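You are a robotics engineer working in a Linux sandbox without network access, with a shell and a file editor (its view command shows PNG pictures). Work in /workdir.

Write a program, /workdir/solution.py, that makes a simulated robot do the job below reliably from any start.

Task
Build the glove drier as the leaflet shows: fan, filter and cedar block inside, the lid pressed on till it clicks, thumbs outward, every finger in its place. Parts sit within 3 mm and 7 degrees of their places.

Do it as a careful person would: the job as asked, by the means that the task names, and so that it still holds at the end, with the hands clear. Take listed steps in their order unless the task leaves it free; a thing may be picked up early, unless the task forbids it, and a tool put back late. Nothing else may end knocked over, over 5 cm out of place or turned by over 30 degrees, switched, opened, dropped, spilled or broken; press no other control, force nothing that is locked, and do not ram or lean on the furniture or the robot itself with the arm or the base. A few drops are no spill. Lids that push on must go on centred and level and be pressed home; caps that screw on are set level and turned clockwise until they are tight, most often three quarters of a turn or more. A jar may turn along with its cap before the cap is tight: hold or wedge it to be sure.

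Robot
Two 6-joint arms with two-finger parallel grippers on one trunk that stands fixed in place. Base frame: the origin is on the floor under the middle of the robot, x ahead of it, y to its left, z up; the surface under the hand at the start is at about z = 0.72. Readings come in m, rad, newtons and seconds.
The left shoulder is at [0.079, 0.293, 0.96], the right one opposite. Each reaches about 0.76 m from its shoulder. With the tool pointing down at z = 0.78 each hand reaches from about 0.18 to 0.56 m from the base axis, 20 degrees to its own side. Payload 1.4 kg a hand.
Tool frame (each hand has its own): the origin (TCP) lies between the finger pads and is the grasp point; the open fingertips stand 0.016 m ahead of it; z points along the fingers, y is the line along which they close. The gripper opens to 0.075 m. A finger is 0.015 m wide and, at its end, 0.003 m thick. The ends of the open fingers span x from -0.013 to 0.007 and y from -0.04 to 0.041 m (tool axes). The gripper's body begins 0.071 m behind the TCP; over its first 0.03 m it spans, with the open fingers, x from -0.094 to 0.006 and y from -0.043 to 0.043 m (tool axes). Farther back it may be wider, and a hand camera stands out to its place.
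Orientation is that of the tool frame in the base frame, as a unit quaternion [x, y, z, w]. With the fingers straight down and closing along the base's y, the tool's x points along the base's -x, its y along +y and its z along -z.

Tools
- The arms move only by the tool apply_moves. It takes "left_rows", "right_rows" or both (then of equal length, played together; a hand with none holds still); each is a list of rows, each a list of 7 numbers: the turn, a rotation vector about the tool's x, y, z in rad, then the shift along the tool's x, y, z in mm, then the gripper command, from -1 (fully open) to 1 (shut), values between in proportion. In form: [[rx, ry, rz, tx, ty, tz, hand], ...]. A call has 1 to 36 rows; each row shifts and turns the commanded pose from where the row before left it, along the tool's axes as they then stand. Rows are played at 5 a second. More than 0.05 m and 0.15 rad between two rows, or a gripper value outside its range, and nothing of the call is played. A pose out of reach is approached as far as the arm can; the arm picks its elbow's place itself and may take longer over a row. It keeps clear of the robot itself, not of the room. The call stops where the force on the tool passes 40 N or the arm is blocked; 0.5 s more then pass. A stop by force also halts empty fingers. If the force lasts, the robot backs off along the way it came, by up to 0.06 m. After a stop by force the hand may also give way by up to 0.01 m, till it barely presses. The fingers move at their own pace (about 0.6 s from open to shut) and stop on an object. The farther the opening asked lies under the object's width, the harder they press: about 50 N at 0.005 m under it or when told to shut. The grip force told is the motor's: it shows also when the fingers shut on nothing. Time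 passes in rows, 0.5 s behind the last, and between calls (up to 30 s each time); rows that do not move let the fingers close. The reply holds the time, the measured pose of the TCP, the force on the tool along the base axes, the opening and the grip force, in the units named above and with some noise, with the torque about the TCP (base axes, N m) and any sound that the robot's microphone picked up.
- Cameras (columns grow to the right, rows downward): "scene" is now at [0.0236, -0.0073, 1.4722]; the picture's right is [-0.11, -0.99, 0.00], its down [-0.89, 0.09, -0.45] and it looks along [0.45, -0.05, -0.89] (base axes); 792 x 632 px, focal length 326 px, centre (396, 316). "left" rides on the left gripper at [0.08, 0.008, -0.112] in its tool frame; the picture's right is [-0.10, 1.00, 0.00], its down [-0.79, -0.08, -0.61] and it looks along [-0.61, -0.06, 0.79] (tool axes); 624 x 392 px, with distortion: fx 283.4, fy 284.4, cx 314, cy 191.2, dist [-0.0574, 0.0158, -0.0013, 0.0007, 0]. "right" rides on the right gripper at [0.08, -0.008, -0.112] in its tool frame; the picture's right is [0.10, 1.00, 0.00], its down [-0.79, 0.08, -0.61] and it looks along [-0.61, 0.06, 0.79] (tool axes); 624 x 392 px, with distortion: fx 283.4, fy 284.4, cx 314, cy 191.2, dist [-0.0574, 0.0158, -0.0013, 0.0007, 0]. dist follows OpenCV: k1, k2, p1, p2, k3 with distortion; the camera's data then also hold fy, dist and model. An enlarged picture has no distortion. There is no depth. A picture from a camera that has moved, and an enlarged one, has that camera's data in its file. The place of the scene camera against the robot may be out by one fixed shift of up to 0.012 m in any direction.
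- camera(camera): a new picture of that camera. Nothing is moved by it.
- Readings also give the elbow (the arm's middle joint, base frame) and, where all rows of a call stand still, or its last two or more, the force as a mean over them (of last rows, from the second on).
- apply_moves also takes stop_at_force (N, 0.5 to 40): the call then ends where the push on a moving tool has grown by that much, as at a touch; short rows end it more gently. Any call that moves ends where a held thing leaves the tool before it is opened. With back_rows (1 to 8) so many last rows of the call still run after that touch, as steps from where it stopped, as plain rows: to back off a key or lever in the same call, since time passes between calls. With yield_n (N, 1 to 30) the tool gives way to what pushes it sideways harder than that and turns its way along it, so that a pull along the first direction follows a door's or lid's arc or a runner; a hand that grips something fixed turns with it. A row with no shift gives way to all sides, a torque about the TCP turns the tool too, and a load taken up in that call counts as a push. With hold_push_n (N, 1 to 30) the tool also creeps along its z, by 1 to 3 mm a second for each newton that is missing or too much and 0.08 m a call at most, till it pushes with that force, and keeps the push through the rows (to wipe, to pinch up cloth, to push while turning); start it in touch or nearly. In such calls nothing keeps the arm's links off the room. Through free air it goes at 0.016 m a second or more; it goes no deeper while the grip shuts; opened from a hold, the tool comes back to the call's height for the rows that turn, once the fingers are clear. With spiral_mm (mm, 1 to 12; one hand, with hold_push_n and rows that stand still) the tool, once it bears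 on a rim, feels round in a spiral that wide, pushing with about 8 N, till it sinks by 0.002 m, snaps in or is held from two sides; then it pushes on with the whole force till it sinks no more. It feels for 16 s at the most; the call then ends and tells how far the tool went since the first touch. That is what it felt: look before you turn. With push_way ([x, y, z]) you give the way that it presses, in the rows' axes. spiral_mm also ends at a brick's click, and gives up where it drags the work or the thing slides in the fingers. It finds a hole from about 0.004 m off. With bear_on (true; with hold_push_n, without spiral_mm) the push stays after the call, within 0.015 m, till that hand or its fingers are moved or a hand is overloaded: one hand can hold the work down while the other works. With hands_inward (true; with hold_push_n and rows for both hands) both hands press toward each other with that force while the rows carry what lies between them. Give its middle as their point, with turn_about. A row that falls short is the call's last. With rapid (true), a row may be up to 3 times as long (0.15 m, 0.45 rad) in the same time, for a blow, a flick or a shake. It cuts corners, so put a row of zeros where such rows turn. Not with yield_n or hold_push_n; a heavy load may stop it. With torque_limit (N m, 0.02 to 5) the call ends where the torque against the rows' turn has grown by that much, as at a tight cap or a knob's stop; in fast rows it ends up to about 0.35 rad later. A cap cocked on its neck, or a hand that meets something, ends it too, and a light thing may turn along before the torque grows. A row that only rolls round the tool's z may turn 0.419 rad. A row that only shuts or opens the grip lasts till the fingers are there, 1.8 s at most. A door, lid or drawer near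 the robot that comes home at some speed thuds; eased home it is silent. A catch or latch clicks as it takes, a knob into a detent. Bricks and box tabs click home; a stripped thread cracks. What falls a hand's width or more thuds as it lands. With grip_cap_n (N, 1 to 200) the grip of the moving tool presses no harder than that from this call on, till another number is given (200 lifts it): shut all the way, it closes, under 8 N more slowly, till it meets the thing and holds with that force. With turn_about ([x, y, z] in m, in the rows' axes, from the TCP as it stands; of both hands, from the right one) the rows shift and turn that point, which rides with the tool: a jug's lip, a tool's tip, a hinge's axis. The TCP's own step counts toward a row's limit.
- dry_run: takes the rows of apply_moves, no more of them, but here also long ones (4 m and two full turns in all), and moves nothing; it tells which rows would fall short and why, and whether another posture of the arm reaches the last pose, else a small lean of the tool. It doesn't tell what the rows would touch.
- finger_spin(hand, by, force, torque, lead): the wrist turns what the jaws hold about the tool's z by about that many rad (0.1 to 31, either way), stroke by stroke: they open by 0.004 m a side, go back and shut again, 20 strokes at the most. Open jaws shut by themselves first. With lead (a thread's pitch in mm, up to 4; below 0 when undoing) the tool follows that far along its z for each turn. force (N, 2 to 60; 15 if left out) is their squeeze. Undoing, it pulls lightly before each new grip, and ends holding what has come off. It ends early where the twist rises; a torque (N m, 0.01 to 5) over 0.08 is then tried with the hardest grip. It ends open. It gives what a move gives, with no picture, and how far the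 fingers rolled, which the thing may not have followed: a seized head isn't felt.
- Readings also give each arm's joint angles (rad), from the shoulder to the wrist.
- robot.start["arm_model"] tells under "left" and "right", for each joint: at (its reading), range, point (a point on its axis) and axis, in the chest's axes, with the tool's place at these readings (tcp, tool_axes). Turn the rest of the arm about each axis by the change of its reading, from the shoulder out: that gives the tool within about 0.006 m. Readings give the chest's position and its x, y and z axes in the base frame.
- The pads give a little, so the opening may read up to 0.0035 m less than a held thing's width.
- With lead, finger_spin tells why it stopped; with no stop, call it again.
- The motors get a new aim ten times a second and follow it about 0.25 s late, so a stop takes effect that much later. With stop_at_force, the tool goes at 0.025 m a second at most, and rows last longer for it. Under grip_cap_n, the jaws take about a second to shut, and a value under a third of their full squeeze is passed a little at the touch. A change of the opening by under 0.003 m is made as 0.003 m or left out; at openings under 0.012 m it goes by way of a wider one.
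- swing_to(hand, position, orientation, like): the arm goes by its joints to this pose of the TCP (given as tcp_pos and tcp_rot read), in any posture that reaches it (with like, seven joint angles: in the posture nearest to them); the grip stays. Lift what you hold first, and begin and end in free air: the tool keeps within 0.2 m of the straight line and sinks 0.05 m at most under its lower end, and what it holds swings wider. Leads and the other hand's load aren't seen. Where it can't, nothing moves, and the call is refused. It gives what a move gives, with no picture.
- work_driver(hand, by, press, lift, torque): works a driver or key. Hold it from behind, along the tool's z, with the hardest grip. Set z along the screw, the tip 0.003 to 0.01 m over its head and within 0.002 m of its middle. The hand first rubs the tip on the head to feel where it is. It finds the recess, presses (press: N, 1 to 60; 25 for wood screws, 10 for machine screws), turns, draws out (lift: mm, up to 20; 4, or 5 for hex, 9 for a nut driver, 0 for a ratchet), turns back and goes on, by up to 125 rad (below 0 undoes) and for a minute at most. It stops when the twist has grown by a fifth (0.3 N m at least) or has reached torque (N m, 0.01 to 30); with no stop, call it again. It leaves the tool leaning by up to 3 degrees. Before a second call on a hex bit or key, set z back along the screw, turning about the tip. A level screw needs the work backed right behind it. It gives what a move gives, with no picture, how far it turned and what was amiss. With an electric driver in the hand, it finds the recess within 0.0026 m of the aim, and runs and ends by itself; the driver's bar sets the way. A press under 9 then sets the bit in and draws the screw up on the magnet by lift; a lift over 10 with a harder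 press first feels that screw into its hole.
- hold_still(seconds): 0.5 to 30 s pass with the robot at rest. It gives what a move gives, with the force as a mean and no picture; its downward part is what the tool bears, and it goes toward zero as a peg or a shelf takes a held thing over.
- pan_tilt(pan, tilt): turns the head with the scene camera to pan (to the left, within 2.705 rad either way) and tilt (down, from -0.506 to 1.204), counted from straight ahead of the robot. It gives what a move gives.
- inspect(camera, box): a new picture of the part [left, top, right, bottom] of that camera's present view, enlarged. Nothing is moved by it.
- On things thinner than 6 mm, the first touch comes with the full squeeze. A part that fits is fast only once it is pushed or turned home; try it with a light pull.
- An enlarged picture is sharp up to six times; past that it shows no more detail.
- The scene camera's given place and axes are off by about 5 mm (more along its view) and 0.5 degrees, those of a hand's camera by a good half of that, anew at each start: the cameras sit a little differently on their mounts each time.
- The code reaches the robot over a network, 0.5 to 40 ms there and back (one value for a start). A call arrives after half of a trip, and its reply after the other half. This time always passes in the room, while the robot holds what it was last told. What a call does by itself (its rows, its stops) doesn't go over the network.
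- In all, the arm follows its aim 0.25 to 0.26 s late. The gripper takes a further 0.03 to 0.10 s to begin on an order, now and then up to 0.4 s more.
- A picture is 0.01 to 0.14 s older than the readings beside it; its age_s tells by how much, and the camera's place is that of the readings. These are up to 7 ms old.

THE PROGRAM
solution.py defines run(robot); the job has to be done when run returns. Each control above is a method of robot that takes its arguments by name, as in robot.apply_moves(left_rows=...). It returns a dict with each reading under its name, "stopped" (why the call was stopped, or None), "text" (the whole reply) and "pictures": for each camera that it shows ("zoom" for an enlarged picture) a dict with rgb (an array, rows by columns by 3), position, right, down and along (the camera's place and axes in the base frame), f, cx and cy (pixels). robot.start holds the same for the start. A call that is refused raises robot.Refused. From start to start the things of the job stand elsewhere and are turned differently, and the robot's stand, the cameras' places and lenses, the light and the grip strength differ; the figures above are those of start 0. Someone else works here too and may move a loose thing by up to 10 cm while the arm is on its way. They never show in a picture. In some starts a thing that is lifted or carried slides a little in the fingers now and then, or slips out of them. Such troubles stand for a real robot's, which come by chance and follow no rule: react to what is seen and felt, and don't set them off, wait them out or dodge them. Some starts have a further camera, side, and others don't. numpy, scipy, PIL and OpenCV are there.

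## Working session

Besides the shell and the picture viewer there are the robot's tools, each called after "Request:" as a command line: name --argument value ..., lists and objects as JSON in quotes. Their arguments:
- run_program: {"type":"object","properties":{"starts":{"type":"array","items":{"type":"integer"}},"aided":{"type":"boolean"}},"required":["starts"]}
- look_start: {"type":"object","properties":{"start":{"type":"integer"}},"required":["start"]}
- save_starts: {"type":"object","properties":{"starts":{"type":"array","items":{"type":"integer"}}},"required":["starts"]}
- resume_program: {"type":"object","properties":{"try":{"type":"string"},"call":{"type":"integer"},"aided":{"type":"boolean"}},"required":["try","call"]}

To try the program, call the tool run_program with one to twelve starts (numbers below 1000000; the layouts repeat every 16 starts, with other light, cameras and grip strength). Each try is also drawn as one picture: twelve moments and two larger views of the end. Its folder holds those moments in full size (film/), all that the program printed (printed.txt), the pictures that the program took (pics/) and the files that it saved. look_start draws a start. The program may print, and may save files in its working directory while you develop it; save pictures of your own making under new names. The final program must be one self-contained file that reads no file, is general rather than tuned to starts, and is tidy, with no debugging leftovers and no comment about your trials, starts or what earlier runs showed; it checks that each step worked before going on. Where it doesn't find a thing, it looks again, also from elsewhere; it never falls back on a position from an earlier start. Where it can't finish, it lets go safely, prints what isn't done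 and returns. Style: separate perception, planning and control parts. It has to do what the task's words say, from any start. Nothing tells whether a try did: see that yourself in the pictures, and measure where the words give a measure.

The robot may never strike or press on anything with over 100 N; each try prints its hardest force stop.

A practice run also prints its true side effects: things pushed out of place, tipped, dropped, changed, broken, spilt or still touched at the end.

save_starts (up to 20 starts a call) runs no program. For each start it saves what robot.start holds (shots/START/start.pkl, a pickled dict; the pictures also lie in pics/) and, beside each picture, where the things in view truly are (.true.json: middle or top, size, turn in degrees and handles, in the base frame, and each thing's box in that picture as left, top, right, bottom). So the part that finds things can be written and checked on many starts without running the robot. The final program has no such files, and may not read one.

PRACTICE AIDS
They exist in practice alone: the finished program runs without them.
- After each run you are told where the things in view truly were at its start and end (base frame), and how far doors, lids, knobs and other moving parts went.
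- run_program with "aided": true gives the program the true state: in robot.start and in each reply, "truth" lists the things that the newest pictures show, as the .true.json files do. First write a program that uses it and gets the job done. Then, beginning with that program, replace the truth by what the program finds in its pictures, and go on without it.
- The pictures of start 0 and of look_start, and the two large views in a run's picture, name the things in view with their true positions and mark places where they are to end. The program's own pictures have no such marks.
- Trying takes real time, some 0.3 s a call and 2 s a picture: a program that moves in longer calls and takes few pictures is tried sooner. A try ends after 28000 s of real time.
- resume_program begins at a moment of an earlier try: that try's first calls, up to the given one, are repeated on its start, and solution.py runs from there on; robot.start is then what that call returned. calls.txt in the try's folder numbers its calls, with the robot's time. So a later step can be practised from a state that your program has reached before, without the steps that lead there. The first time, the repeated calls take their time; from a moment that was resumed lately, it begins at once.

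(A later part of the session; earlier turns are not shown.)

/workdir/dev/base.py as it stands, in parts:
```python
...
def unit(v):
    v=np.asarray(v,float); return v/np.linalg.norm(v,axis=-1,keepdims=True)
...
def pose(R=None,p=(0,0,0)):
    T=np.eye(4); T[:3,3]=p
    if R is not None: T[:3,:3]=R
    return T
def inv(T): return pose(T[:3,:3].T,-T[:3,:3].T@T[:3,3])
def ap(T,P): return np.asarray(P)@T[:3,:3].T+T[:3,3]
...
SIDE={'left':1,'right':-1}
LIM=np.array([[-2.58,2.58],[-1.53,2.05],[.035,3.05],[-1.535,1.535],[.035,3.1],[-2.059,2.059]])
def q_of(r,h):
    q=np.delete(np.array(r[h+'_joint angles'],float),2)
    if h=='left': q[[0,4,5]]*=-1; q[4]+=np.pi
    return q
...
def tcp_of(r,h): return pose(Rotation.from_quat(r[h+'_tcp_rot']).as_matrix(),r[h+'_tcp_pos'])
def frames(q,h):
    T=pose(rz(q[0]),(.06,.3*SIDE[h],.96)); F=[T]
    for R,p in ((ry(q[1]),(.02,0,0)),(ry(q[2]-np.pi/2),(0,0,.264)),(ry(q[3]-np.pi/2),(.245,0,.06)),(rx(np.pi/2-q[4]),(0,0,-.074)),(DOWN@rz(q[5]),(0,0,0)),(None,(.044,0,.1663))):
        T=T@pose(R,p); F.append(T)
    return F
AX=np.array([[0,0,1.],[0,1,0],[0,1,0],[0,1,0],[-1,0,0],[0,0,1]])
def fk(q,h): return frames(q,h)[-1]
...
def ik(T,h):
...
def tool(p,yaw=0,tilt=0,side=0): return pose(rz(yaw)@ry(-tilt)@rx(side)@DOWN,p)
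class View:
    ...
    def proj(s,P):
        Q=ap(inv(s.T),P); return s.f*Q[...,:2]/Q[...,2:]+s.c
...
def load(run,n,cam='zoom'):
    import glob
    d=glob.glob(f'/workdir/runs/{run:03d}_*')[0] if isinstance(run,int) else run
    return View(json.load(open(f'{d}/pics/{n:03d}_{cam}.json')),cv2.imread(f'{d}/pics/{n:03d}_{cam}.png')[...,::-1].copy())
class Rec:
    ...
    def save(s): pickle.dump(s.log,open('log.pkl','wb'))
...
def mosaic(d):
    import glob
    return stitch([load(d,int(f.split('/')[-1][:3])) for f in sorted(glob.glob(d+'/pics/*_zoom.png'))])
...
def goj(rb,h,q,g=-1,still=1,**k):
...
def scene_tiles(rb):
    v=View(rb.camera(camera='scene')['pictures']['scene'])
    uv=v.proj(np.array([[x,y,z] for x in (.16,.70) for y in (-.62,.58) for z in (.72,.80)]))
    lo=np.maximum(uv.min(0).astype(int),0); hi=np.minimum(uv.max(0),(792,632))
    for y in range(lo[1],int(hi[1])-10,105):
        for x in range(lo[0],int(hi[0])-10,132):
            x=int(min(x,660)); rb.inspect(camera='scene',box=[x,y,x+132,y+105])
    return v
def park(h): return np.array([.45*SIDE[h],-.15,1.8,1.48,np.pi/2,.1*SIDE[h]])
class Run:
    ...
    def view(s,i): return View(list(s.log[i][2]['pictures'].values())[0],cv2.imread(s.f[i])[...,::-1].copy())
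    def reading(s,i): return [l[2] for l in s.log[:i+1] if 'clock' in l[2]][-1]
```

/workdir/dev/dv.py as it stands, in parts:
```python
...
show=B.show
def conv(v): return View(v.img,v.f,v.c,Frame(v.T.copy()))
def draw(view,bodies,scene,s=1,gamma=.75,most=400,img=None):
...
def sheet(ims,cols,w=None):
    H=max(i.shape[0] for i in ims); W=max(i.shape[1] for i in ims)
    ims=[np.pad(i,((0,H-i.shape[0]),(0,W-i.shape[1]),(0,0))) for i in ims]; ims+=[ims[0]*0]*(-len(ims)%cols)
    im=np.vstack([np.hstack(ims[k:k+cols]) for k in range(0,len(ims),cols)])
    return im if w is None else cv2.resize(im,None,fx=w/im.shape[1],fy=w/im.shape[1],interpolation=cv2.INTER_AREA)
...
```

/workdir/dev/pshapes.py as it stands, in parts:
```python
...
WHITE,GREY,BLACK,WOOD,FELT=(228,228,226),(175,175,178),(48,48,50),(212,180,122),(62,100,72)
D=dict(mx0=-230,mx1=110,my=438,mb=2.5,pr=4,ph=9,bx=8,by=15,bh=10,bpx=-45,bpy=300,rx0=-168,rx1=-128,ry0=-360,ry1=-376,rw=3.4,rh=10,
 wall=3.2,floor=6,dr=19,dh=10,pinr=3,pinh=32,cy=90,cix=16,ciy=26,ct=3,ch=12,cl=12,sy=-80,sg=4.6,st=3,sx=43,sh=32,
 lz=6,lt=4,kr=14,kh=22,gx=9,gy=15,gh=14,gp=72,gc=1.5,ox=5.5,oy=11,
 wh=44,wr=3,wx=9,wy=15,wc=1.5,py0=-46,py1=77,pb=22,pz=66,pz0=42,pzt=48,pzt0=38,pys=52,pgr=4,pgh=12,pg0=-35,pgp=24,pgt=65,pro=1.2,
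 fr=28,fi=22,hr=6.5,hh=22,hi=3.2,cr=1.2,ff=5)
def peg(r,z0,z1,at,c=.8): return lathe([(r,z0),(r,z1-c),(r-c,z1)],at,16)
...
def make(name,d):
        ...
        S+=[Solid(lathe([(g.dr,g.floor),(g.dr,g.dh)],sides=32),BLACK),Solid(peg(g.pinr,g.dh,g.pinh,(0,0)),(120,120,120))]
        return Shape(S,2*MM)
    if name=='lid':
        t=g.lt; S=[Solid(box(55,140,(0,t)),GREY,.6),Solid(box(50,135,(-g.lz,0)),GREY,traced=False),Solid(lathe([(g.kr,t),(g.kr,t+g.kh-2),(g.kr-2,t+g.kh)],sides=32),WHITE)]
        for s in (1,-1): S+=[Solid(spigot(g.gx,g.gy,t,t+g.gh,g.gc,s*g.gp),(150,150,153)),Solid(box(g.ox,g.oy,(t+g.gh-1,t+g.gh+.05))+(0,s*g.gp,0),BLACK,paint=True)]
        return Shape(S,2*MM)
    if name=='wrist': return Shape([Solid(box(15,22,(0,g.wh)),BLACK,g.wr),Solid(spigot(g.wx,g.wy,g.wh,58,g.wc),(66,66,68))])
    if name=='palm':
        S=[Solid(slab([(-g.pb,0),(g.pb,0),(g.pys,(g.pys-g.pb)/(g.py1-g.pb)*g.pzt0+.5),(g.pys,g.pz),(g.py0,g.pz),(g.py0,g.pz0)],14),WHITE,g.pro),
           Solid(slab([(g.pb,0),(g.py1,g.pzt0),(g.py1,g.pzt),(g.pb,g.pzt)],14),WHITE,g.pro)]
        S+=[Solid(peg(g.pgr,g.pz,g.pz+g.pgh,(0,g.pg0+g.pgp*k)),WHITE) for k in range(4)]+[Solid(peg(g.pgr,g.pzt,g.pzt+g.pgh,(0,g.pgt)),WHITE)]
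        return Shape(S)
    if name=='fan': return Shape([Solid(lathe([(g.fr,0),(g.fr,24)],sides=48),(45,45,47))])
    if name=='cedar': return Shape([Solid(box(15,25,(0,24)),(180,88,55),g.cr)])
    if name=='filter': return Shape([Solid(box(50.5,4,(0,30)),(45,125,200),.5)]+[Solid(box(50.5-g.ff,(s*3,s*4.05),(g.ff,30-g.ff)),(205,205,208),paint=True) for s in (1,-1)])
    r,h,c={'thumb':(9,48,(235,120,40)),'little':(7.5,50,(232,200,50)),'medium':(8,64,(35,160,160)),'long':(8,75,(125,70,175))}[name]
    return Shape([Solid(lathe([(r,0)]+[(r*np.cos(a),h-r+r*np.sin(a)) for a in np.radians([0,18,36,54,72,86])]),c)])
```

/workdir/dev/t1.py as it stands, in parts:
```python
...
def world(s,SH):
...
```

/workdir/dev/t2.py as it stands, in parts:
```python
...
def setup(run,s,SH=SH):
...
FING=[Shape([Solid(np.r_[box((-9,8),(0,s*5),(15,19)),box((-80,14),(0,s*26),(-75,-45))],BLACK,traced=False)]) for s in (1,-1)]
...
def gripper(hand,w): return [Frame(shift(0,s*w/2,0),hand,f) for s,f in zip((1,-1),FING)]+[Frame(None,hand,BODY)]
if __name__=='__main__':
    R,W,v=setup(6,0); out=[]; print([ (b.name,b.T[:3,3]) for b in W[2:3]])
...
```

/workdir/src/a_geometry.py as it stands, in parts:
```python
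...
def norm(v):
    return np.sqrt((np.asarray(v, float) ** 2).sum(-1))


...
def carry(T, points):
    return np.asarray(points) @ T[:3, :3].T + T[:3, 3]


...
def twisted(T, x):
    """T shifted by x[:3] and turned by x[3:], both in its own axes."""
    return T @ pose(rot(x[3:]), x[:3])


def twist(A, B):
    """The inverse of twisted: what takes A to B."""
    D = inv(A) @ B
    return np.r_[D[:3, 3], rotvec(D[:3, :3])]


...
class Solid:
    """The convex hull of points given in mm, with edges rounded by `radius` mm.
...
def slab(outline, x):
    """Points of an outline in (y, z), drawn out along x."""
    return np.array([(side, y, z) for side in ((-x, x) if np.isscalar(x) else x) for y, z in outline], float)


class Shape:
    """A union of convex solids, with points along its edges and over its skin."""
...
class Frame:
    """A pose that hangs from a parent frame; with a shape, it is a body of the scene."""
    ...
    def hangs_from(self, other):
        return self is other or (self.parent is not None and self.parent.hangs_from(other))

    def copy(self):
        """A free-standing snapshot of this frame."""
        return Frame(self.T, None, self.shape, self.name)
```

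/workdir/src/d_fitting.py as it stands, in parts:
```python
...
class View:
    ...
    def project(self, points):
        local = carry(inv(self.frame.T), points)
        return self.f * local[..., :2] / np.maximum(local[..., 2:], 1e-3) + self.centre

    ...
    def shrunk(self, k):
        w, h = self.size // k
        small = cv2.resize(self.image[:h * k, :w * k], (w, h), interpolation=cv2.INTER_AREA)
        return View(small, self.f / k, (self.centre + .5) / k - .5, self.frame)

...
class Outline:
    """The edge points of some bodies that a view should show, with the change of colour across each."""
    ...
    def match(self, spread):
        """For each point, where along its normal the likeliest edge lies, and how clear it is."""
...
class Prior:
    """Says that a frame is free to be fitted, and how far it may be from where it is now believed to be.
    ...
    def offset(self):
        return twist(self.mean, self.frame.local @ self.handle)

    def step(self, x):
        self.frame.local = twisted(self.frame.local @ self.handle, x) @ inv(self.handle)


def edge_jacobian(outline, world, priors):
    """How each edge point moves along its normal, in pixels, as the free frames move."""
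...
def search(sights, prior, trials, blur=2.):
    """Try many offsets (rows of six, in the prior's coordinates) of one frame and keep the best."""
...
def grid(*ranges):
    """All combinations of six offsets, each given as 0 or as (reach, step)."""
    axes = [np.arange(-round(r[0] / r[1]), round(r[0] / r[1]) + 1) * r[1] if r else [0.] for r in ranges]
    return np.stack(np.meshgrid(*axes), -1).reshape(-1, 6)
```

```bash
cd /workdir/dev; cat > t3.py <<'E'
from dv import *
out=pickle.load(open(sys.argv[1] if len(sys.argv)>1 else 'kin6.pkl','rb'))
def chain(q,h,links):
    F=B.frames(q,h); T=np.eye(4); prev=np.eye(4)
    for k in range(7):
        T=twisted(T@inv(prev)@F[k],links[k]) if links is not None else F[k]; prev=F[k]
    return T
def grav(q,h):
    F=B.frames(q,h); ms=[(1,(0,0,.13),1.2),(2,(.12,0,.05),.9),(3,(0,0,-.04),.45),(4,(0,0,-.02),.4),(5,(0.005,0,.07),.6)]
    tau=np.zeros(6)
    for k,p,m in ms:
        c=carry(F[k],p)
        for j in range(k+1): tau[j]+=np.cross(c-F[j][:3,3],(0,0,-9.81*m))@(F[j][:3,:3]@B.AX[j])
    return tau
for h in ('left','right'):
    O=[o for o in out if o[0]==h]; Q=np.array([B.ik(o[3],h) for o in O]); M=np.mean([inv(o[3])@o[4] for o in O],0); M=inv(O[0][3])@O[0][4]
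    G=np.array([grav(q,h) for q in Q]); S=np.sign(np.diff(np.vstack([B.park(h),Q]),axis=0))
    for feats in ([],['grav'],['scale'],['grav','sgn'],['grav','scale'],['grav','tanh'],['grav','scale','sgn','tanh'],['grav','links']):
        def split(x):
            d={'off':x[:6],'eye':x[6:12],'base':x[12:18]}; k=18
            for f in feats: n=42 if f=='links' else 6; d[f]=x[k:k+n]; k+=n
            return d
        def res(x):
            d=split(x); r=[]
            for o,q,g,s in zip(O,Q,G,S):
                qq=q+d['off']+d.get('grav',0)*g+d.get('sgn',0)*s+d.get('scale',0)*(q-Q.mean(0))+d.get('tanh',0)*np.tanh(g/.05)
                T=twisted(np.eye(4),d['base'])@twisted(chain(qq,h,d['links'].reshape(7,6) if 'links' in d else None)@M,d['eye'])
                e=twist(T@inv(M),o[5]@inv(M)); r.append(np.r_[e[:3]*1000,e[3:]*300])
            return np.r_[np.ravel(r),x/.05]
        x=least_squares(res,np.zeros(18+sum(42 if f=='links' else 6 for f in feats)),loss='soft_l1',max_nfev=12).x
        r=res(x)[:6*len(O)].reshape(-1,6); print(h,feats,'rms mm',r[:,:3].std(0).round(2),'deg',(r[:,3:].std(0)/300/DEG).round(2))
        if feats in(['grav'],['grav','scale','sgn','tanh']):
            for k,v in split(x).items(): print('    ',k,(v*1000).round(1))
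E
python3 t3.py
```

```text
left [] rms mm [1.18 1.02 0.54] deg [0.35 0.31 0.19]
left ['grav'] rms mm [1.2  1.07 0.62] deg [0.33 0.29 0.2 ]
     off [ 2.7  1.1 -0.1 -2.1  4.4 10.5]
     eye [-0.3 -1.4 -6.7  1.1 -8.8  6.5]
     base [ 15.5   1.4  -4.6   2.4 -14.2  -1.9]
     grav [-0.   0.7  2.7  5.2 -3.6  0.1]
left ['scale'] rms mm [1.17 1.04 0.55] deg [0.34 0.31 0.18]
left ['grav', 'sgn'] rms mm [1.14 1.04 0.55] deg [0.31 0.3  0.16]
left ['grav', 'scale'] rms mm [1.17 1.04 0.53] deg [0.31 0.29 0.19]
left ['grav', 'tanh'] rms mm [1.16 1.   0.56] deg [0.33 0.29 0.19]
left ['grav', 'scale', 'sgn', 'tanh'] rms mm [1.1  0.98 0.48] deg [0.29 0.29 0.15]
     off [ 3.2 -1.2 10.7 -6.2  5.1  9.8]
     eye [-0.3 -1.4 -6.4  2.8 -8.7  5.7]
     base [ 23.9  -1.2  -2.9  -1.  -23.9  -3.3]
     grav [ 0.   3.  -2.  10.2  1.7 -0.1]
     scale [  2.5 -16.    3.3  11.5  10.6   0.6]
     sgn [-2.  -0.8 -0.6 -0.7 -2.1 -1.3]
     tanh [ 0.  -1.2 10.7  2.   3.2 -2.2]
left ['grav', 'links'] rms mm [1.11 0.99 0.64] deg [0.34 0.33 0.2 ]
right [] rms mm [1.21 0.95 0.98] deg [0.31 0.28 0.17]
right ['grav'] rms mm [1.33 1.42 1.29] deg [0.32 0.34 0.18]
     off [-1.5  2.3  1.3 10.2  1.9  6.6]
     eye [ 1.8  4.3 -4.4  5.2 -2.6  6. ]
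     base [12.9 -2.3  3.8 -2.1 -1.2  2.3]
     grav [-0.  -0.   7.1  1.4 -0.4  0. ]
right ['scale'] rms mm [1.2  0.92 0.95] deg [0.29 0.26 0.17]
right ['grav', 'sgn'] rms mm [1.27 1.21 1.14] deg [0.31 0.34 0.15]
right ['grav', 'scale'] rms mm [1.27 1.25 1.29] deg [0.34 0.33 0.17]
right ['grav', 'tanh'] rms mm [1.15 1.31 1.16] deg [0.29 0.32 0.17]
right ['grav', 'scale', 'sgn', 'tanh'] rms mm [1.21 1.2  1.2 ] deg [0.34 0.38 0.14]
     off [-2.1  1.5  1.5  6.5  2.1  5.5]
     eye [ 1.7  3.7 -3.9  4.3 -2.   5.2]
     base [ 9.9 -2.4  5.  -2.6  1.6  0.8]
     grav [-0.  -0.1  6.6  0.4 -0.5 -0. ]
     scale [ 2.2 -1.1 -1.7  2.4  0.9 -0.1]
     sgn [-1.4 -2.2 -0.6  1.3 -1.3 -1. ]
     tanh [-0.   1.5  1.5  3.5 -0.8 -0.1]
right ['grav', 'links'] rms mm [1.32 1.04 1.01] deg [0.34 0.33 0.18]
```

```bash
cd /workdir
cat > solution.py <<'E'
import sys; sys.path.insert(0,'/workdir/dev')
from base import *
def run(robot):
    rb=Rec(robot); rng=np.random.default_rng(2)
    for h in SIDE: goj(rb,h,park(h))
    rb.pan_tilt(pan=0.,tilt=1.05); rb.hold_still(seconds=.5)
    v=scene_tiles(rb)
    TG={'left':[(.303,.202,.77,2.2)]*2+[(.248,.256,.76,4),(.47,.09,.74,3.5),(.47,0,.745,4),(.29,.09,.745,4),(.29,.02,.75,4),(.417,.377,.74,3.5),(.32,.31,.76,3),(.525,.22,.75,3)],
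        'right':[(.392,-.288,.77,2.2)]*2+[(.254,-.39,.76,3),(.47,-.08,.75,2.5),(.47,-.08,.75,2.5),(.407,-.45,.745,2.5),(.422,-.165,.755,3.5),(.32,-.37,.74,3.5)]}
    for h in SIDE:
        s=SIDE[h]
        for *p,zoom in TG[h]:
            n=0; p=np.array(p)
            for _ in range(3000):
                R=tool((0,0,0),rng.uniform(-2.2,2.2),rng.uniform(-.6,.6),rng.uniform(-.3,.3))[:3,:3]
                T=pose(R,p-R@(np.array([.08,0,-.112])+unit([rng.uniform(-.3,0),rng.uniform(-.1,.1),1])*rng.uniform(.2,.25))); q=ik(T,h)
                if q is None or (q<LIM[:,0]+.1).any() or (q>LIM[:,1]-.1).any() or q[2]<.55: continue
                q0=q_of(rb.last,h); path=[fk(q0+(q-q0)*t,h) for t in np.linspace(0,1,12)]
                pts=np.vstack([ap(P,[(0,.04,.016),(0,-.04,.016),(.1,0,-.11),(-.095,.07,-.06),(-.095,-.07,-.06),(-.04,0,-.2)]) for P in path])
                if pts[:,2].min()<.828 or pts[:,0].max()>.6 or abs(pts[:,1]).max()>.54 or ((pts[:,0]<.18)&(pts[:,2]<.92)).any(): continue
                goj(rb,h,q,still=3); hv=View(rb.inspect(camera=h,box=[0,0,624,392])['pictures']['zoom']); n+=1
                uv=(hv.proj(p)-hv.c)*283.4/hv.f+(314,191); w=624/zoom; hh=392/zoom
                x,y=np.clip(uv[0]-w/2,0,624-w),np.clip(uv[1]-hh/2,0,392-hh)
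                rb.inspect(camera=h,box=[int(x),int(y),int(x+w),int(y+hh)])
                if n==5: break
        goj(rb,h,park(h))
    # gripper portraits
    h='left'; cam=v.T[:3,3]
    for want,g in (((0,1,0),1),((0,-1,0),1),((1,0,0),.5),((-1,0,0),.5),((.5,.8,.3),-1),((-.5,.7,.5),-1)):
        best=None
        for _ in range(6000):
            q=rng.uniform((-1.2,-.6,.9,-1.4,.2,-1.9),(0,.8,2.6,1.4,2.9,1.9)); T=fk(q,h); p=T[:3,3]
            if not(.25<p[0]<.45 and -.12<p[1]<.1 and 1.0<p[2]<1.2): continue
            c=unit(cam-p)@T[:3,:3]@unit(want)
            if best is None or c>best[0]: best=(c,q,p)
        goj(rb,h,best[1],g,still=3); c=ap(fk(best[1],h),(-.02,0,-.05)); uv=v.proj(c)
        for z in (4,2): x,y=int(uv[0]-396/z),int(uv[1]-316/z); rb.inspect(camera='scene',box=[x,y,x+792//z,y+632//z])
        rb.inspect(camera=h,box=[0,0,624,392])
    rb.save()
E
```

```text
(no output)
```

Request:
run_program --starts '[16]'

```text
start 16: the program ran to its end; ended at 155 s after 114 calls; force stops 0; side effects: none; picture: runs/007_start16/film.png
truly, at the start (base frame, m): glove drier base middle [0.47, 0.0, 0.752], turned -90.0 degrees; fan wheel middle [0.417, 0.377, 0.741], turned 118.0 degrees; air filter middle [0.407, -0.45, 0.743], turned -176.0 degrees; cedar block middle [0.262, -0.438, 0.741], turned -174.0 degrees; wrist tube middle [0.248, 0.256, 0.758], turned 47.0 degrees; drier palm middle [0.303, 0.202, 0.768], turned 180.0 degrees; little finger tube middle [0.615, 0.081, 0.745], turned -97.0 degrees; medium finger tube middle [0.33, 0.286, 0.761], turned 118.0 degrees; long finger tube middle [0.525, 0.195, 0.766], turned -90.0 degrees; medium finger tube middle [0.589, -0.013, 0.752], turned 60.0 degrees; thumb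 tube middle [0.302, 0.339, 0.753], turned 152.0 degrees; wrist tube middle [0.254, -0.376, 0.758], turned 45.0 degrees; drier palm middle [0.392, -0.288, 0.768], turned 68.0 degrees; little finger tube middle [0.422, -0.165, 0.754], turned 26.0 degrees; medium finger tube middle [0.575, 0.128, 0.761], turned -97.0 degrees; long finger tube middle [0.525, -0.395, 0.766], turned -90.0 degrees
truly, at the end (base frame, m): glove drier base middle [0.47, 0.0, 0.752], turned -90.0 degrees; fan wheel middle [0.417, 0.377, 0.741], turned 118.0 degrees; air filter middle [0.407, -0.45, 0.743], turned -176.0 degrees; cedar block middle [0.262, -0.438, 0.741], turned -174.0 degrees; wrist tube middle [0.248, 0.256, 0.758], turned 47.0 degrees; drier palm middle [0.303, 0.202, 0.768], turned 180.0 degrees; little finger tube middle [0.615, 0.081, 0.745], turned -97.0 degrees; medium finger tube middle [0.33, 0.286, 0.761], turned 118.0 degrees; long finger tube middle [0.525, 0.195, 0.766], turned -90.0 degrees; medium finger tube middle [0.589, -0.013, 0.752], turned 60.0 degrees; thumb tube middle [0.302, 0.339, 0.753], turned 152.0 degrees; wrist tube middle [0.254, -0.376, 0.758], turned 45.0 degrees; drier palm middle [0.392, -0.288, 0.768], turned 68.0 degrees; little finger tube middle [0.422, -0.165, 0.754], turned 26.0 degrees; medium finger tube middle [0.575, 0.128, 0.761], turned -97.0 degrees; long finger tube middle [0.525, -0.395, 0.766], turned -90.0 degrees
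```

```bash
cd /workdir/dev; cat > t4.py <<'E'
from dv import *
R=B.Run(7)
for i in R.ids[10:]:
    a=R.log[i][1]
    if a['camera']!='scene' and a.get('box')!=[0,0,624,392]: print(i,a['camera'][0],end=' ')
ids=[i for i in R.ids[10:] if R.log[i][1]['camera']=='scene'][-12::2]; print(ids)
show(sheet([(255*(R.view(i).img/255.)**.55).astype(np.uint8) for i in ids],3,1800))
E
python3 t4.py
```

```text
18 l 21 l 24 l 27 l 30 l 33 l 36 l 39 l 42 l 45 l 48 l 51 l 54 l 57 l 60 l 63 l 66 l 69 l 72 l 75 l 78 l 81 l 85 r 88 r [91, 95, 99, 103, 107, 112]
```

View /tmp/a.png

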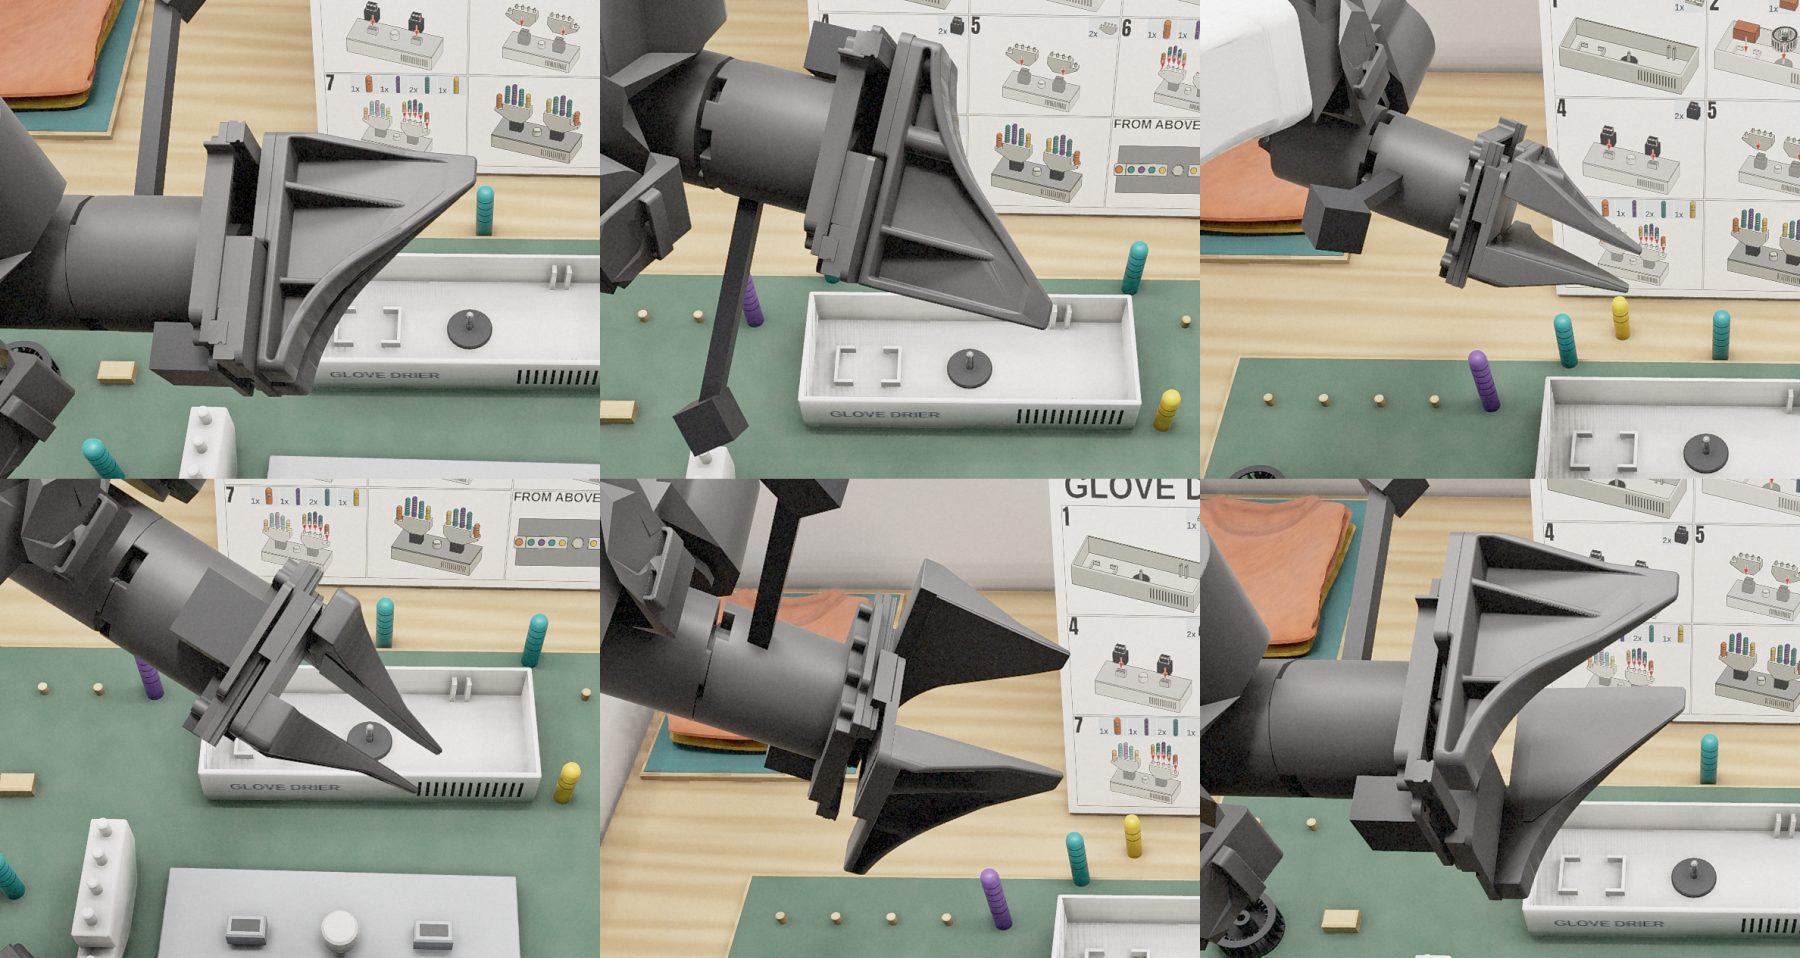

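```bash
cd /workdir/dev; cat > t4.py <<'E'
from dv import *
R=B.Run(7)
def ortho(v,T,a,b,ra,rb,c,s=4,gamma=.5):
    A,Bb=np.meshgrid(np.arange(ra[0]*s,ra[1]*s)/s,np.arange(rb[0]*s,rb[1]*s)/s); P=np.zeros(A.shape+(3,)); P[...]=c; P[...,a]=A; P[...,b]=Bb
    im=cv2.remap(v.image,v.project(carry(T,P*MM)).astype(np.float32),None,cv2.INTER_CUBIC); im=(255*(im/255.)**gamma).astype(np.uint8)
    g=im.copy()
    for x in range(ra[0],ra[1],10): cv2.line(g,((x-ra[0])*s,0),((x-ra[0])*s,9999),(255,0,0) if x%50 else (0,0,255),1); cv2.putText(im,str(x),((x-ra[0])*s,10),0,.33,(200,0,0)) if x%20==0 else 0
    for y in range(rb[0],rb[1],10): cv2.line(g,(0,(y-rb[0])*s),(9999,(y-rb[0])*s),(255,0,0) if y%50 else (0,0,255),1); cv2.putText(im,str(y),(0,(y-rb[0])*s),0,.33,(200,0,0)) if y%20==0 else 0
    return cv2.addWeighted(im,.7,g,.3,0)
if __name__=='__main__':
    ims=[]
    for i,a,b,rb,c in ((91,2,0,(-110,30),8),(103,2,1,(-70,70),-30)):
        T=B.tcp_of(R.reading(i),'left'); v=conv(R.view(i)); print(unit(carry(inv(T),v.frame.T[:3,3])),R.reading(i)['left_width'])
        ims.append(ortho(v,T,a,b,(-180,30),rb,c))
    show(sheet(ims,2))
E
python3 t4.py
```

```text
[-0.4184  0.8981  0.1358] 0.0
[-0.9949 -0.063  -0.0791] 0.019
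```

View /tmp/a.png

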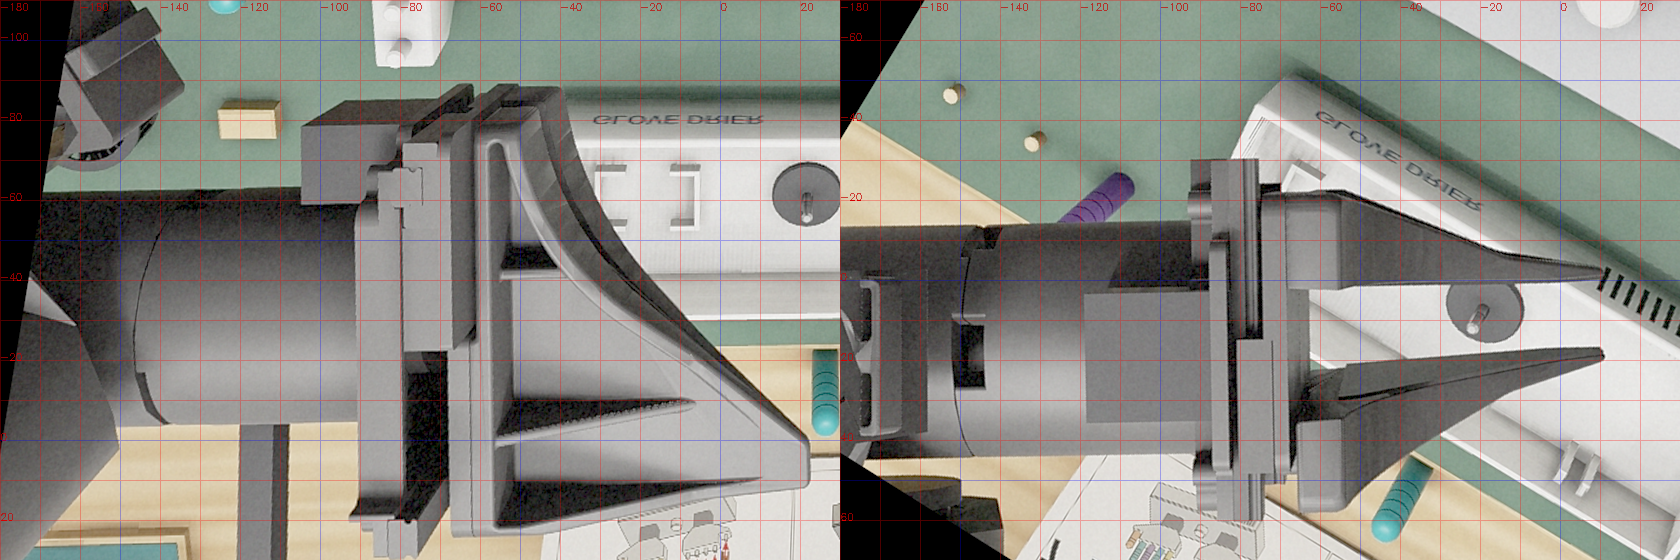

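```bash
cd /workdir/dev; cat > ba.py <<'E'
from t1 import *
from scipy.spatial import cKDTree
def bundle(D,free,make,sights,priors,spreads,most=500,sig=3.,names=None,verbose=True):
    bodies={id(b):b for s in sights for b in list(s[1])+list(s[2]) if b.name in names}.values()
    D0=dict(D)
    for spread in spreads:
        SH={n:make(n,D) for n in names}
        for b in bodies: b.shape=SH[b.name]
        trees={n:cKDTree(np.c_[s.edge_points,s.edge_solid]) for n,s in SH.items() if len(s.edge_points)}; disp={n:{} for n in names}
        for k,p in enumerate(free):
            for n in USES[p]:
                if n not in trees: continue
                a=SH[n]; b=make(n,{**D,p:D[p]+.01}); key=lambda s:np.c_[s.edge_points,s.edge_solid,(s.edge_normals.sum(1))*.01]
                j=cKDTree(key(b)).query(key(a))[1]; d=(b.edge_points[j]-a.edge_points); d-=a.edge_ways*(d*a.edge_ways).sum(1)[:,None]; d[norm(d)>.1*MM]=0
                disp[n][k]=(d/.01,(b.edge_radius[j]-a.edge_radius)/.01)
        N=6*len(priors); H=np.zeros((N+len(free),)*2); g=np.zeros(len(H)); tot=[]
        for k,p in enumerate(priors): H[6*k:6*k+6,6*k:6*k+6]=p.information; g[6*k:6*k+6]=-p.information@p.offset()
        for k,p in enumerate(free): H[N+k,N+k]=sig**-2; g[N+k]=-(D[p]-D0[p])/sig**2
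        for s in sights:
            o=Outline(*s,most)
            if not len(o): continue
            goal,miss,cl=o.match(spread); w=o.world()
            act=[k for k,p in enumerate(priors) if o.view.frame.hangs_from(p.frame) or any(b.hangs_from(p.frame) for b in o.bodies)]
            J=np.c_[edge_jacobian(o,w,[priors[k] for k in act]),np.zeros((len(w),len(free)))]; cols=np.r_[[6*k+i for k in act for i in range(6)],N+np.arange(len(free))].astype(int)
            for bi,b in enumerate(o.bodies):
                m=np.flatnonzero(o.own==bi)
                if b.name not in trees or not len(m): continue
                sh=b.shape; dd=norm(o.local[m,None]-sh.edge_points[None]) if len(m)*len(sh.edge_points)<3e6 else None
                j=np.abs(dd-sh.edge_radius).argmin(1); bul=unit(o.local[m]-sh.edge_points[j])
                for k,(d,dr) in disp[b.name].items():
                    J[m,6*len(act)+k]=((o.view.project(w[m]+(d[j]+bul*dr[j,None])@b.T[:3,:3].T*.01)-o.view.project(w[m]))*o.normal[m]).sum(1)/.01
            wt=cl/(1+(miss/(.6*spread))**2)**2/(.5**2+(.05*MM*o.pixels_per_m)**2)
            H[np.ix_(cols,cols)]+=J.T@(J*wt[:,None]); g[cols]+=J.T@(miss*wt); tot.append(((cl>0)&(abs(miss)<1)).mean())
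        x=np.linalg.solve(H,g)
        for k,p in enumerate(priors): p.step(x[6*k:6*k+6])
        for k,p in enumerate(free): D[p]=float(D[p]+np.clip(x[N+k],-1.5,1.5))
        print('spread',spread,'inl',np.mean(tot).round(3),'step',np.abs(x[N:]).max().round(2) if free else '',flush=True)
    sd=np.sqrt(np.diag(np.linalg.inv(H)))[N:]
    print(', '.join(f'{p}={D[p]:.2f}'+('?' if s>.15 else '') for p,s in zip(free,sd)))
    SH={n:make(n,D) for n in names}
    for b in bodies: b.shape=SH[b.name]
USES={}
def uses(D,make,names):
    for n in names:
        class Spy(dict): pass
        base=make(n,D)
        for p in D:
            USES.setdefault(p,[])
            s=make(n,{**D,p:D[p]+.05})
            if s.planes.shape!=base.planes.shape or not np.allclose(np.sort(s.planes[:,3]),np.sort(base.planes[:,3]),atol=1e-8) or [x.radius for x in s.solids]!=[x.radius for x in base.solids]: USES[p].append(n)
E
cat > t5.py <<'E'
from ba import *
import t2
t2.FING[:]=[Shape([Solid(np.r_[box((-9,10),(-s,s*5),(15,21)),box((-62,12),(-s,s*19),(-40,-39)),box((-95,12),(0,s*27),(-68,-48))],BLACK,traced=False)]) for s in (1,-1)]
def handviews(R,W):
    out=[]; last=None
    for i in R.ids:
        a=R.log[i][1]; h=a['camera']
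        if h=='scene': continue
        r=R.reading(i); hv=conv(R.view(i)); T0=hv.frame.T.copy(); Tt=B.tcp_of(r,h)
        if Tt[2,3]>.99: continue
        tr=[b for b in W if b.name!='table']
        if a.get('box')==[0,0,624,392]:
            G=t2.gripper(Frame(inv(T0)@Tt,hv.frame),r[h+'_width']); p=Prior(hv.frame,.012,.05,axes=T0[:3,:3])
            search([(hv,tr,W+G)],p,grid(0,0,0,(.12,.012),(.12,.012),(.09,.03)),3)
            fit([(hv,tr,W+G)],[p],(6,5,3.5,2.5,1.6,1.2),150)
            last=dict(h=h,i=i,r=r,Tt=Tt,T0=T0,views=[hv],prior=p,tr=tr,sc=W+G); out.append(last)
        elif last and last['r'] is r:
            hv.frame=last['views'][0].frame; last['views'].append(hv)
    return out
if __name__=='__main__':
    R,W,v=t2.setup(7,0); HV=handviews(R,W); pickle.dump((W,v,HV),open('/tmp/hv7.pkl','wb'))
    ims=[draw(o['views'][1],o['tr'],o['sc'],gamma=.7) for o in HV]
    show(sheet([ims[k] for k in (0,1,2,3,6,8,9,11,13,15,19,22)],3,1872))
E
python3 t5.py
```

```text
(no output)
```

View /tmp/a.png

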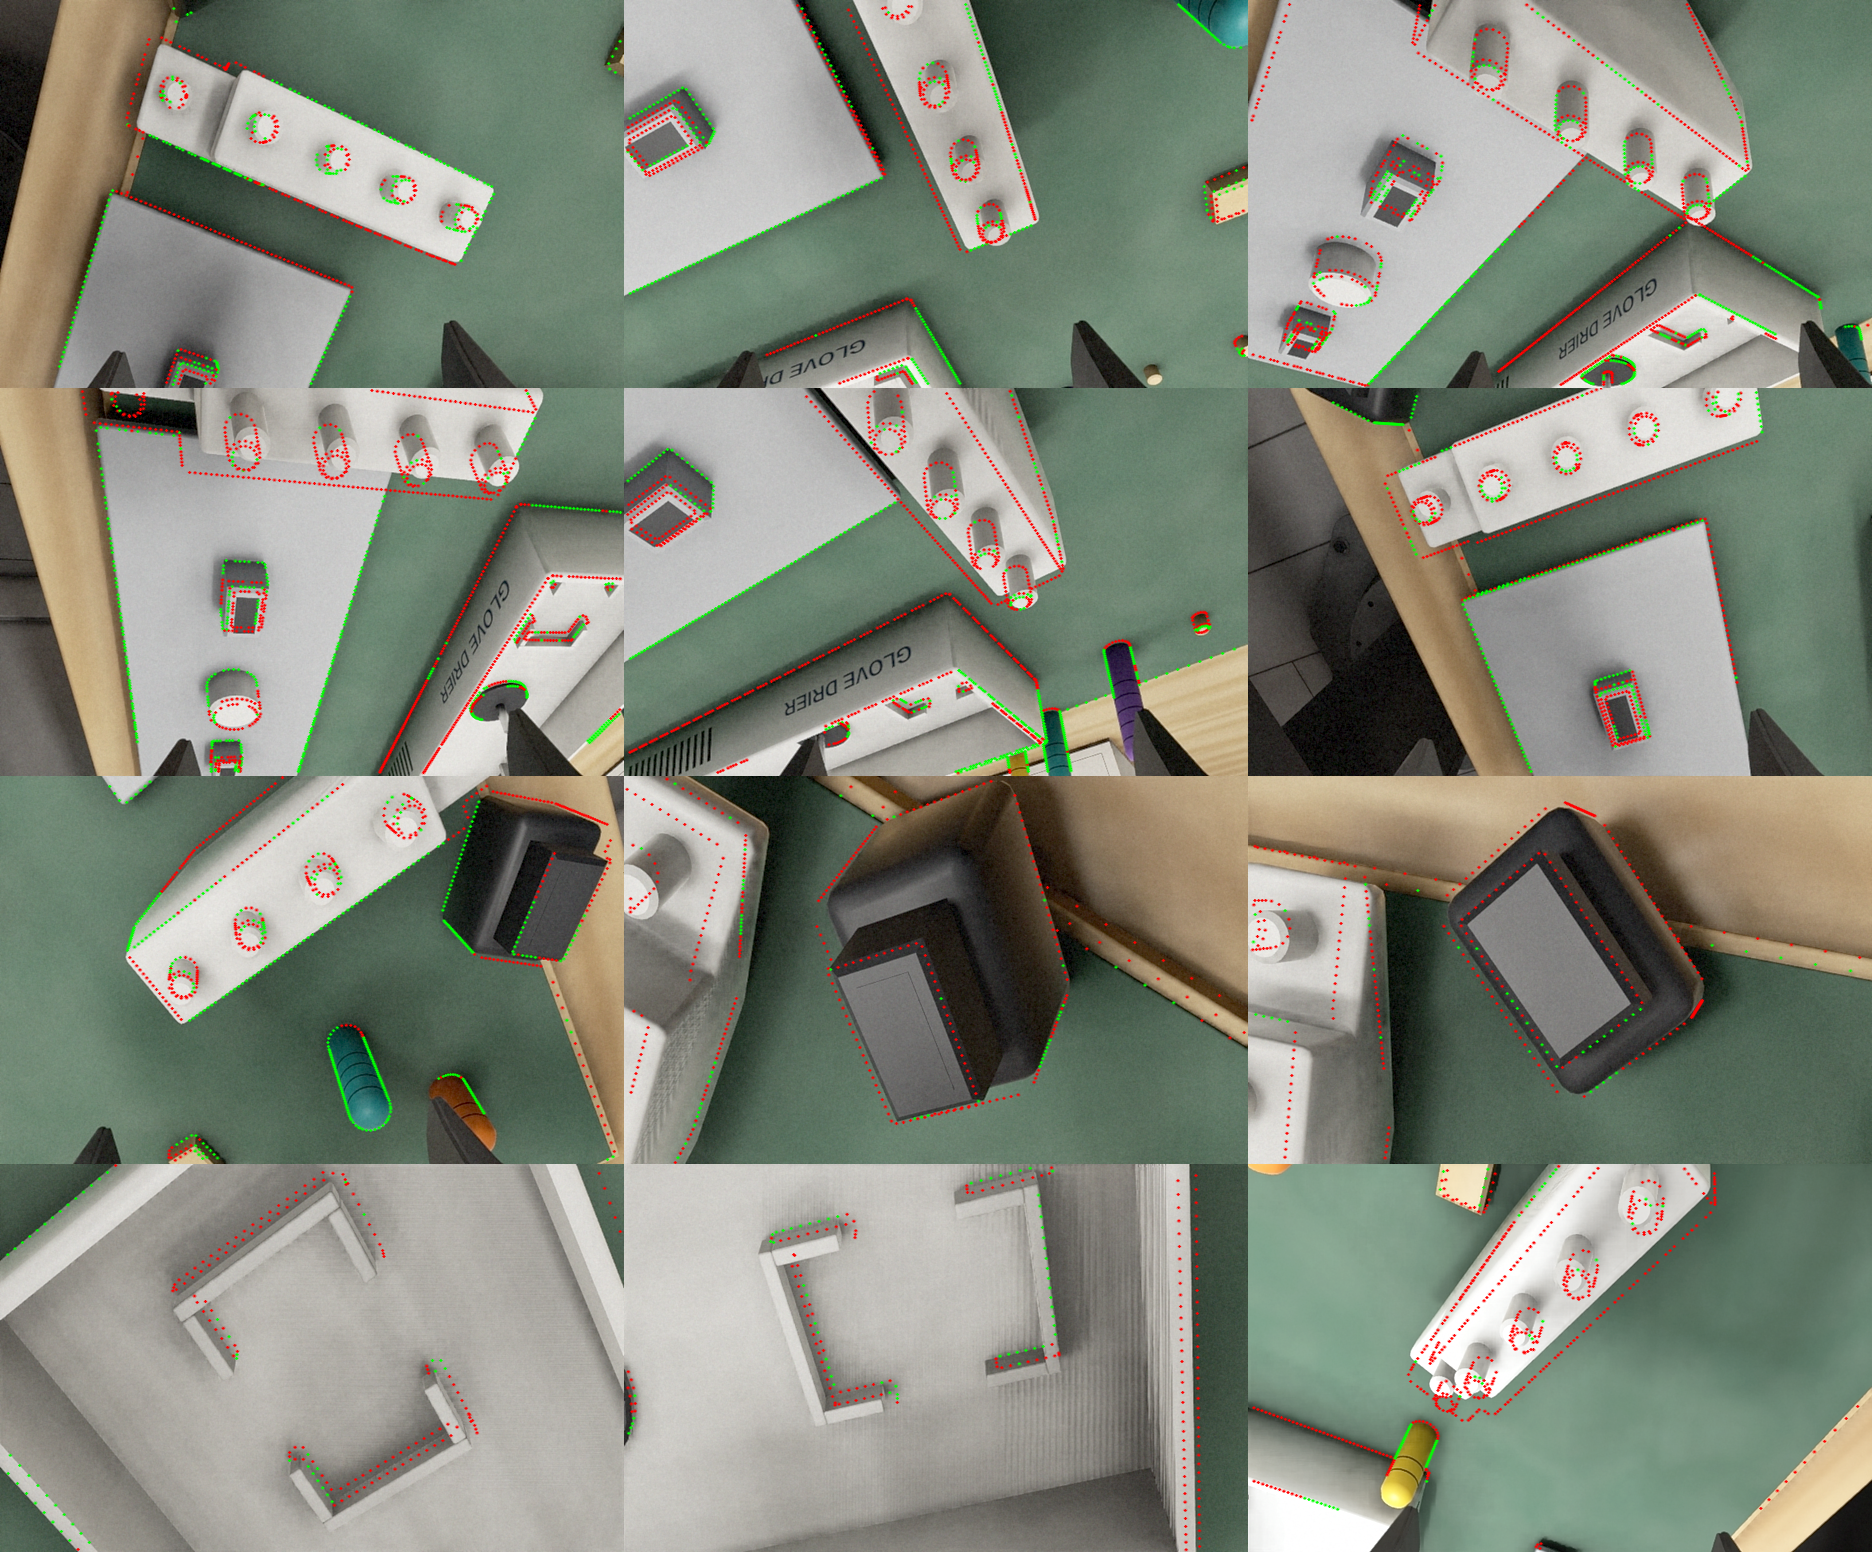

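```bash
cd /workdir/dev; python3 - <<'E'
s=open('pshapes.py').read()
a=s.index("        S=[Solid(slab([(-g.pb,0)"); b=s.index("        S+=[Solid(peg(g.pgr")
s=s[:a]+'''        foot=box(g.pt0,g.pb,(0,g.pfz))
        S=[Solid(np.r_[foot,box(g.pt,(g.py0,g.pys),(g.pz0,g.pz))],WHITE,g.pro),Solid(np.r_[foot,box(g.pt,(g.pb,g.py1),(g.pzt0,g.pzt))],WHITE,g.pro)]
'''+s[b:]
s=s.replace("py0=-46,py1=77,pb=22,pz=66,pz0=42,pzt=48,pzt0=38,pys=52,pgr=4,pgh=12,pg0=-35,pgp=24,pgt=65","pt0=14,pt=12,pfz=4,py0=-47,py1=76,pb=22,pz=66,pz0=42,pzt=48,pzt0=38,pys=48,pgr=4,pgh=12,pg0=-37,pgp=24,pgt=63")
s=s.replace("cy=90,cix=16,ciy=26,ct=3,ch=12,cl=12","cy=90,cix=16,ciy=26,ct=3,ch=15,cl=12").replace("wh=44,wr=3,wx=9,wy=15,wc=1.5","wh=44,wr=4,wx=8.5,wy=14.5,wc=1.5").replace("kh=22","kh=20").replace("gp=72","gp=70")
open('pshapes.py','w').write(s)
E
cat > t6.py <<'E'
from t5 import *
import os
if os.path.exists('D.json'): D.update(json.load(open('D.json')))
SH={n:make(n,D) for n in NAMES}; uses(D,make,NAMES)
sights=[]; pri=[]; keep=[]
R,W,v=t2.setup(7,0,SH); HV=handviews(R,W); tr=[b for b in W if b.name!='table']
sights.append((v,tr,W)); pri.append(Prior(v.frame,.01,.01))
pri+=[Prior(b,(.003,.003,.002 if b.name=='lid' else .0001),(.0005,.0005,.02)) for b in W[2:] if b.name!='base']
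R6=B.Run(6); H6=handviews(R6,W)[::2]
for o in HV+H6:
    pri.append(Prior(o['views'][0].frame,.01,.05)); sights+=[(x,o['tr'],o['sc']) for x in o['views']]
for s in (3,13):
    W2=world(s,SH); v2=conv(B.mosaic(f'/workdir/runs/004_start{s}')); sm=v2.shrunk(4); p=Prior(v2.frame,.012,.01); st=[b for b in W2 if b.name in('mat','base','long')]
    search([(sm,st,W2)],p,grid((.03,.003),(.03,.003),0,0,0,(.015,.005))); fit([(sm,st,W2)],[p]); fit([(v2,st,W2)],[p]); pri.append(p)
    for b in W2[2:]:
        p=Prior(b,(.005,.005,.0001),(.0005,.0005,.03))
        if b.name=='lid': search([(sm,[b],W2)],p,grid((.05,.003),(.05,.003),0,0,0,(.12,.03)))
        if b.name!='base': fit([(v2,[b],W2)],[p]); pri.append(p)
    sights.append((v2,[b for b in W2 if b.name!='table'],W2))
free=[p for p in D if USES[p] and p not in('lz',)]
t=time.time(); bundle(D,free,make,sights,pri,eval(sys.argv[1]),names=NAMES,most=400); print(time.time()-t,[(b.name,b.T[:3,3]) for b in W if b.name=='lid'])
json.dump(D,open('D.json','w')); pickle.dump((W,v,HV),open('/tmp/hv7.pkl','wb'))
ims=[draw(o['views'][1],o['tr'],o['sc'],gamma=.7) for o in HV]
show(sheet([ims[k] for k in (2,3,6,9,15,22)],3,1872))
E
python3 t6.py "(8,8,6,6,5,4,3,3,2,2)"
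```

```text
spread 8 inl 0.48 step 44.4
spread 8 inl 0.596 step 5.85
spread 6 inl 0.641 step 4.43Traceback (most recent call last):
  File "/workdir/dev/t6.py", line 21, in <module>
    t=time.time(); bundle(D,free,make,sights,pri,eval(sys.argv[1]),names=NAMES,most=400); print(time.time()-t,[(b.name,b.T[:3,3]) for b in W if b.name=='lid'])
                   ~~~~~~^^^^^^^^^^^^^^^^^^^^^^^^^^^^^^^^^^^^^^^^^^^^^^^^^^^^^^^^^^^^^^^
  File "/workdir/dev/ba.py", line 7, in bundle
    SH={n:make(n,D) for n in names}
          ~~~~^^^^^
  File "<string>", line 29, in make
  File "/workdir/src/a_geometry.py", line 131, in __init__
    core = HalfspaceIntersection(self.planes + [0, 0, 0, self.radius], self.corners.mean(0))
  File "scipy/spatial/_qhull.pyx", line 2879, in scipy.spatial._qhull.HalfspaceIntersection.__init__
  File "scipy/spatial/_qhull.pyx", line 356, in scipy.spatial._qhull._Qhull.__init__
scipy.spatial._qhull.QhullError: QH6023 qhull input error: feasible point is not clearly inside halfspace
feasible point: -1.734723475976807e-18      0 0.0005731520064828498 
     halfspace:      0      0     -1 
     at offset: 0.0005999999999999999  and distance: 2.684799351715015e-05 
The halfspace was at index 0

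While executing:  | qhull H 
Options selected for Qhull 2020.2.r 2020/08/31:
  run-id 558493699  Halfspace  _maxoutside  0
```

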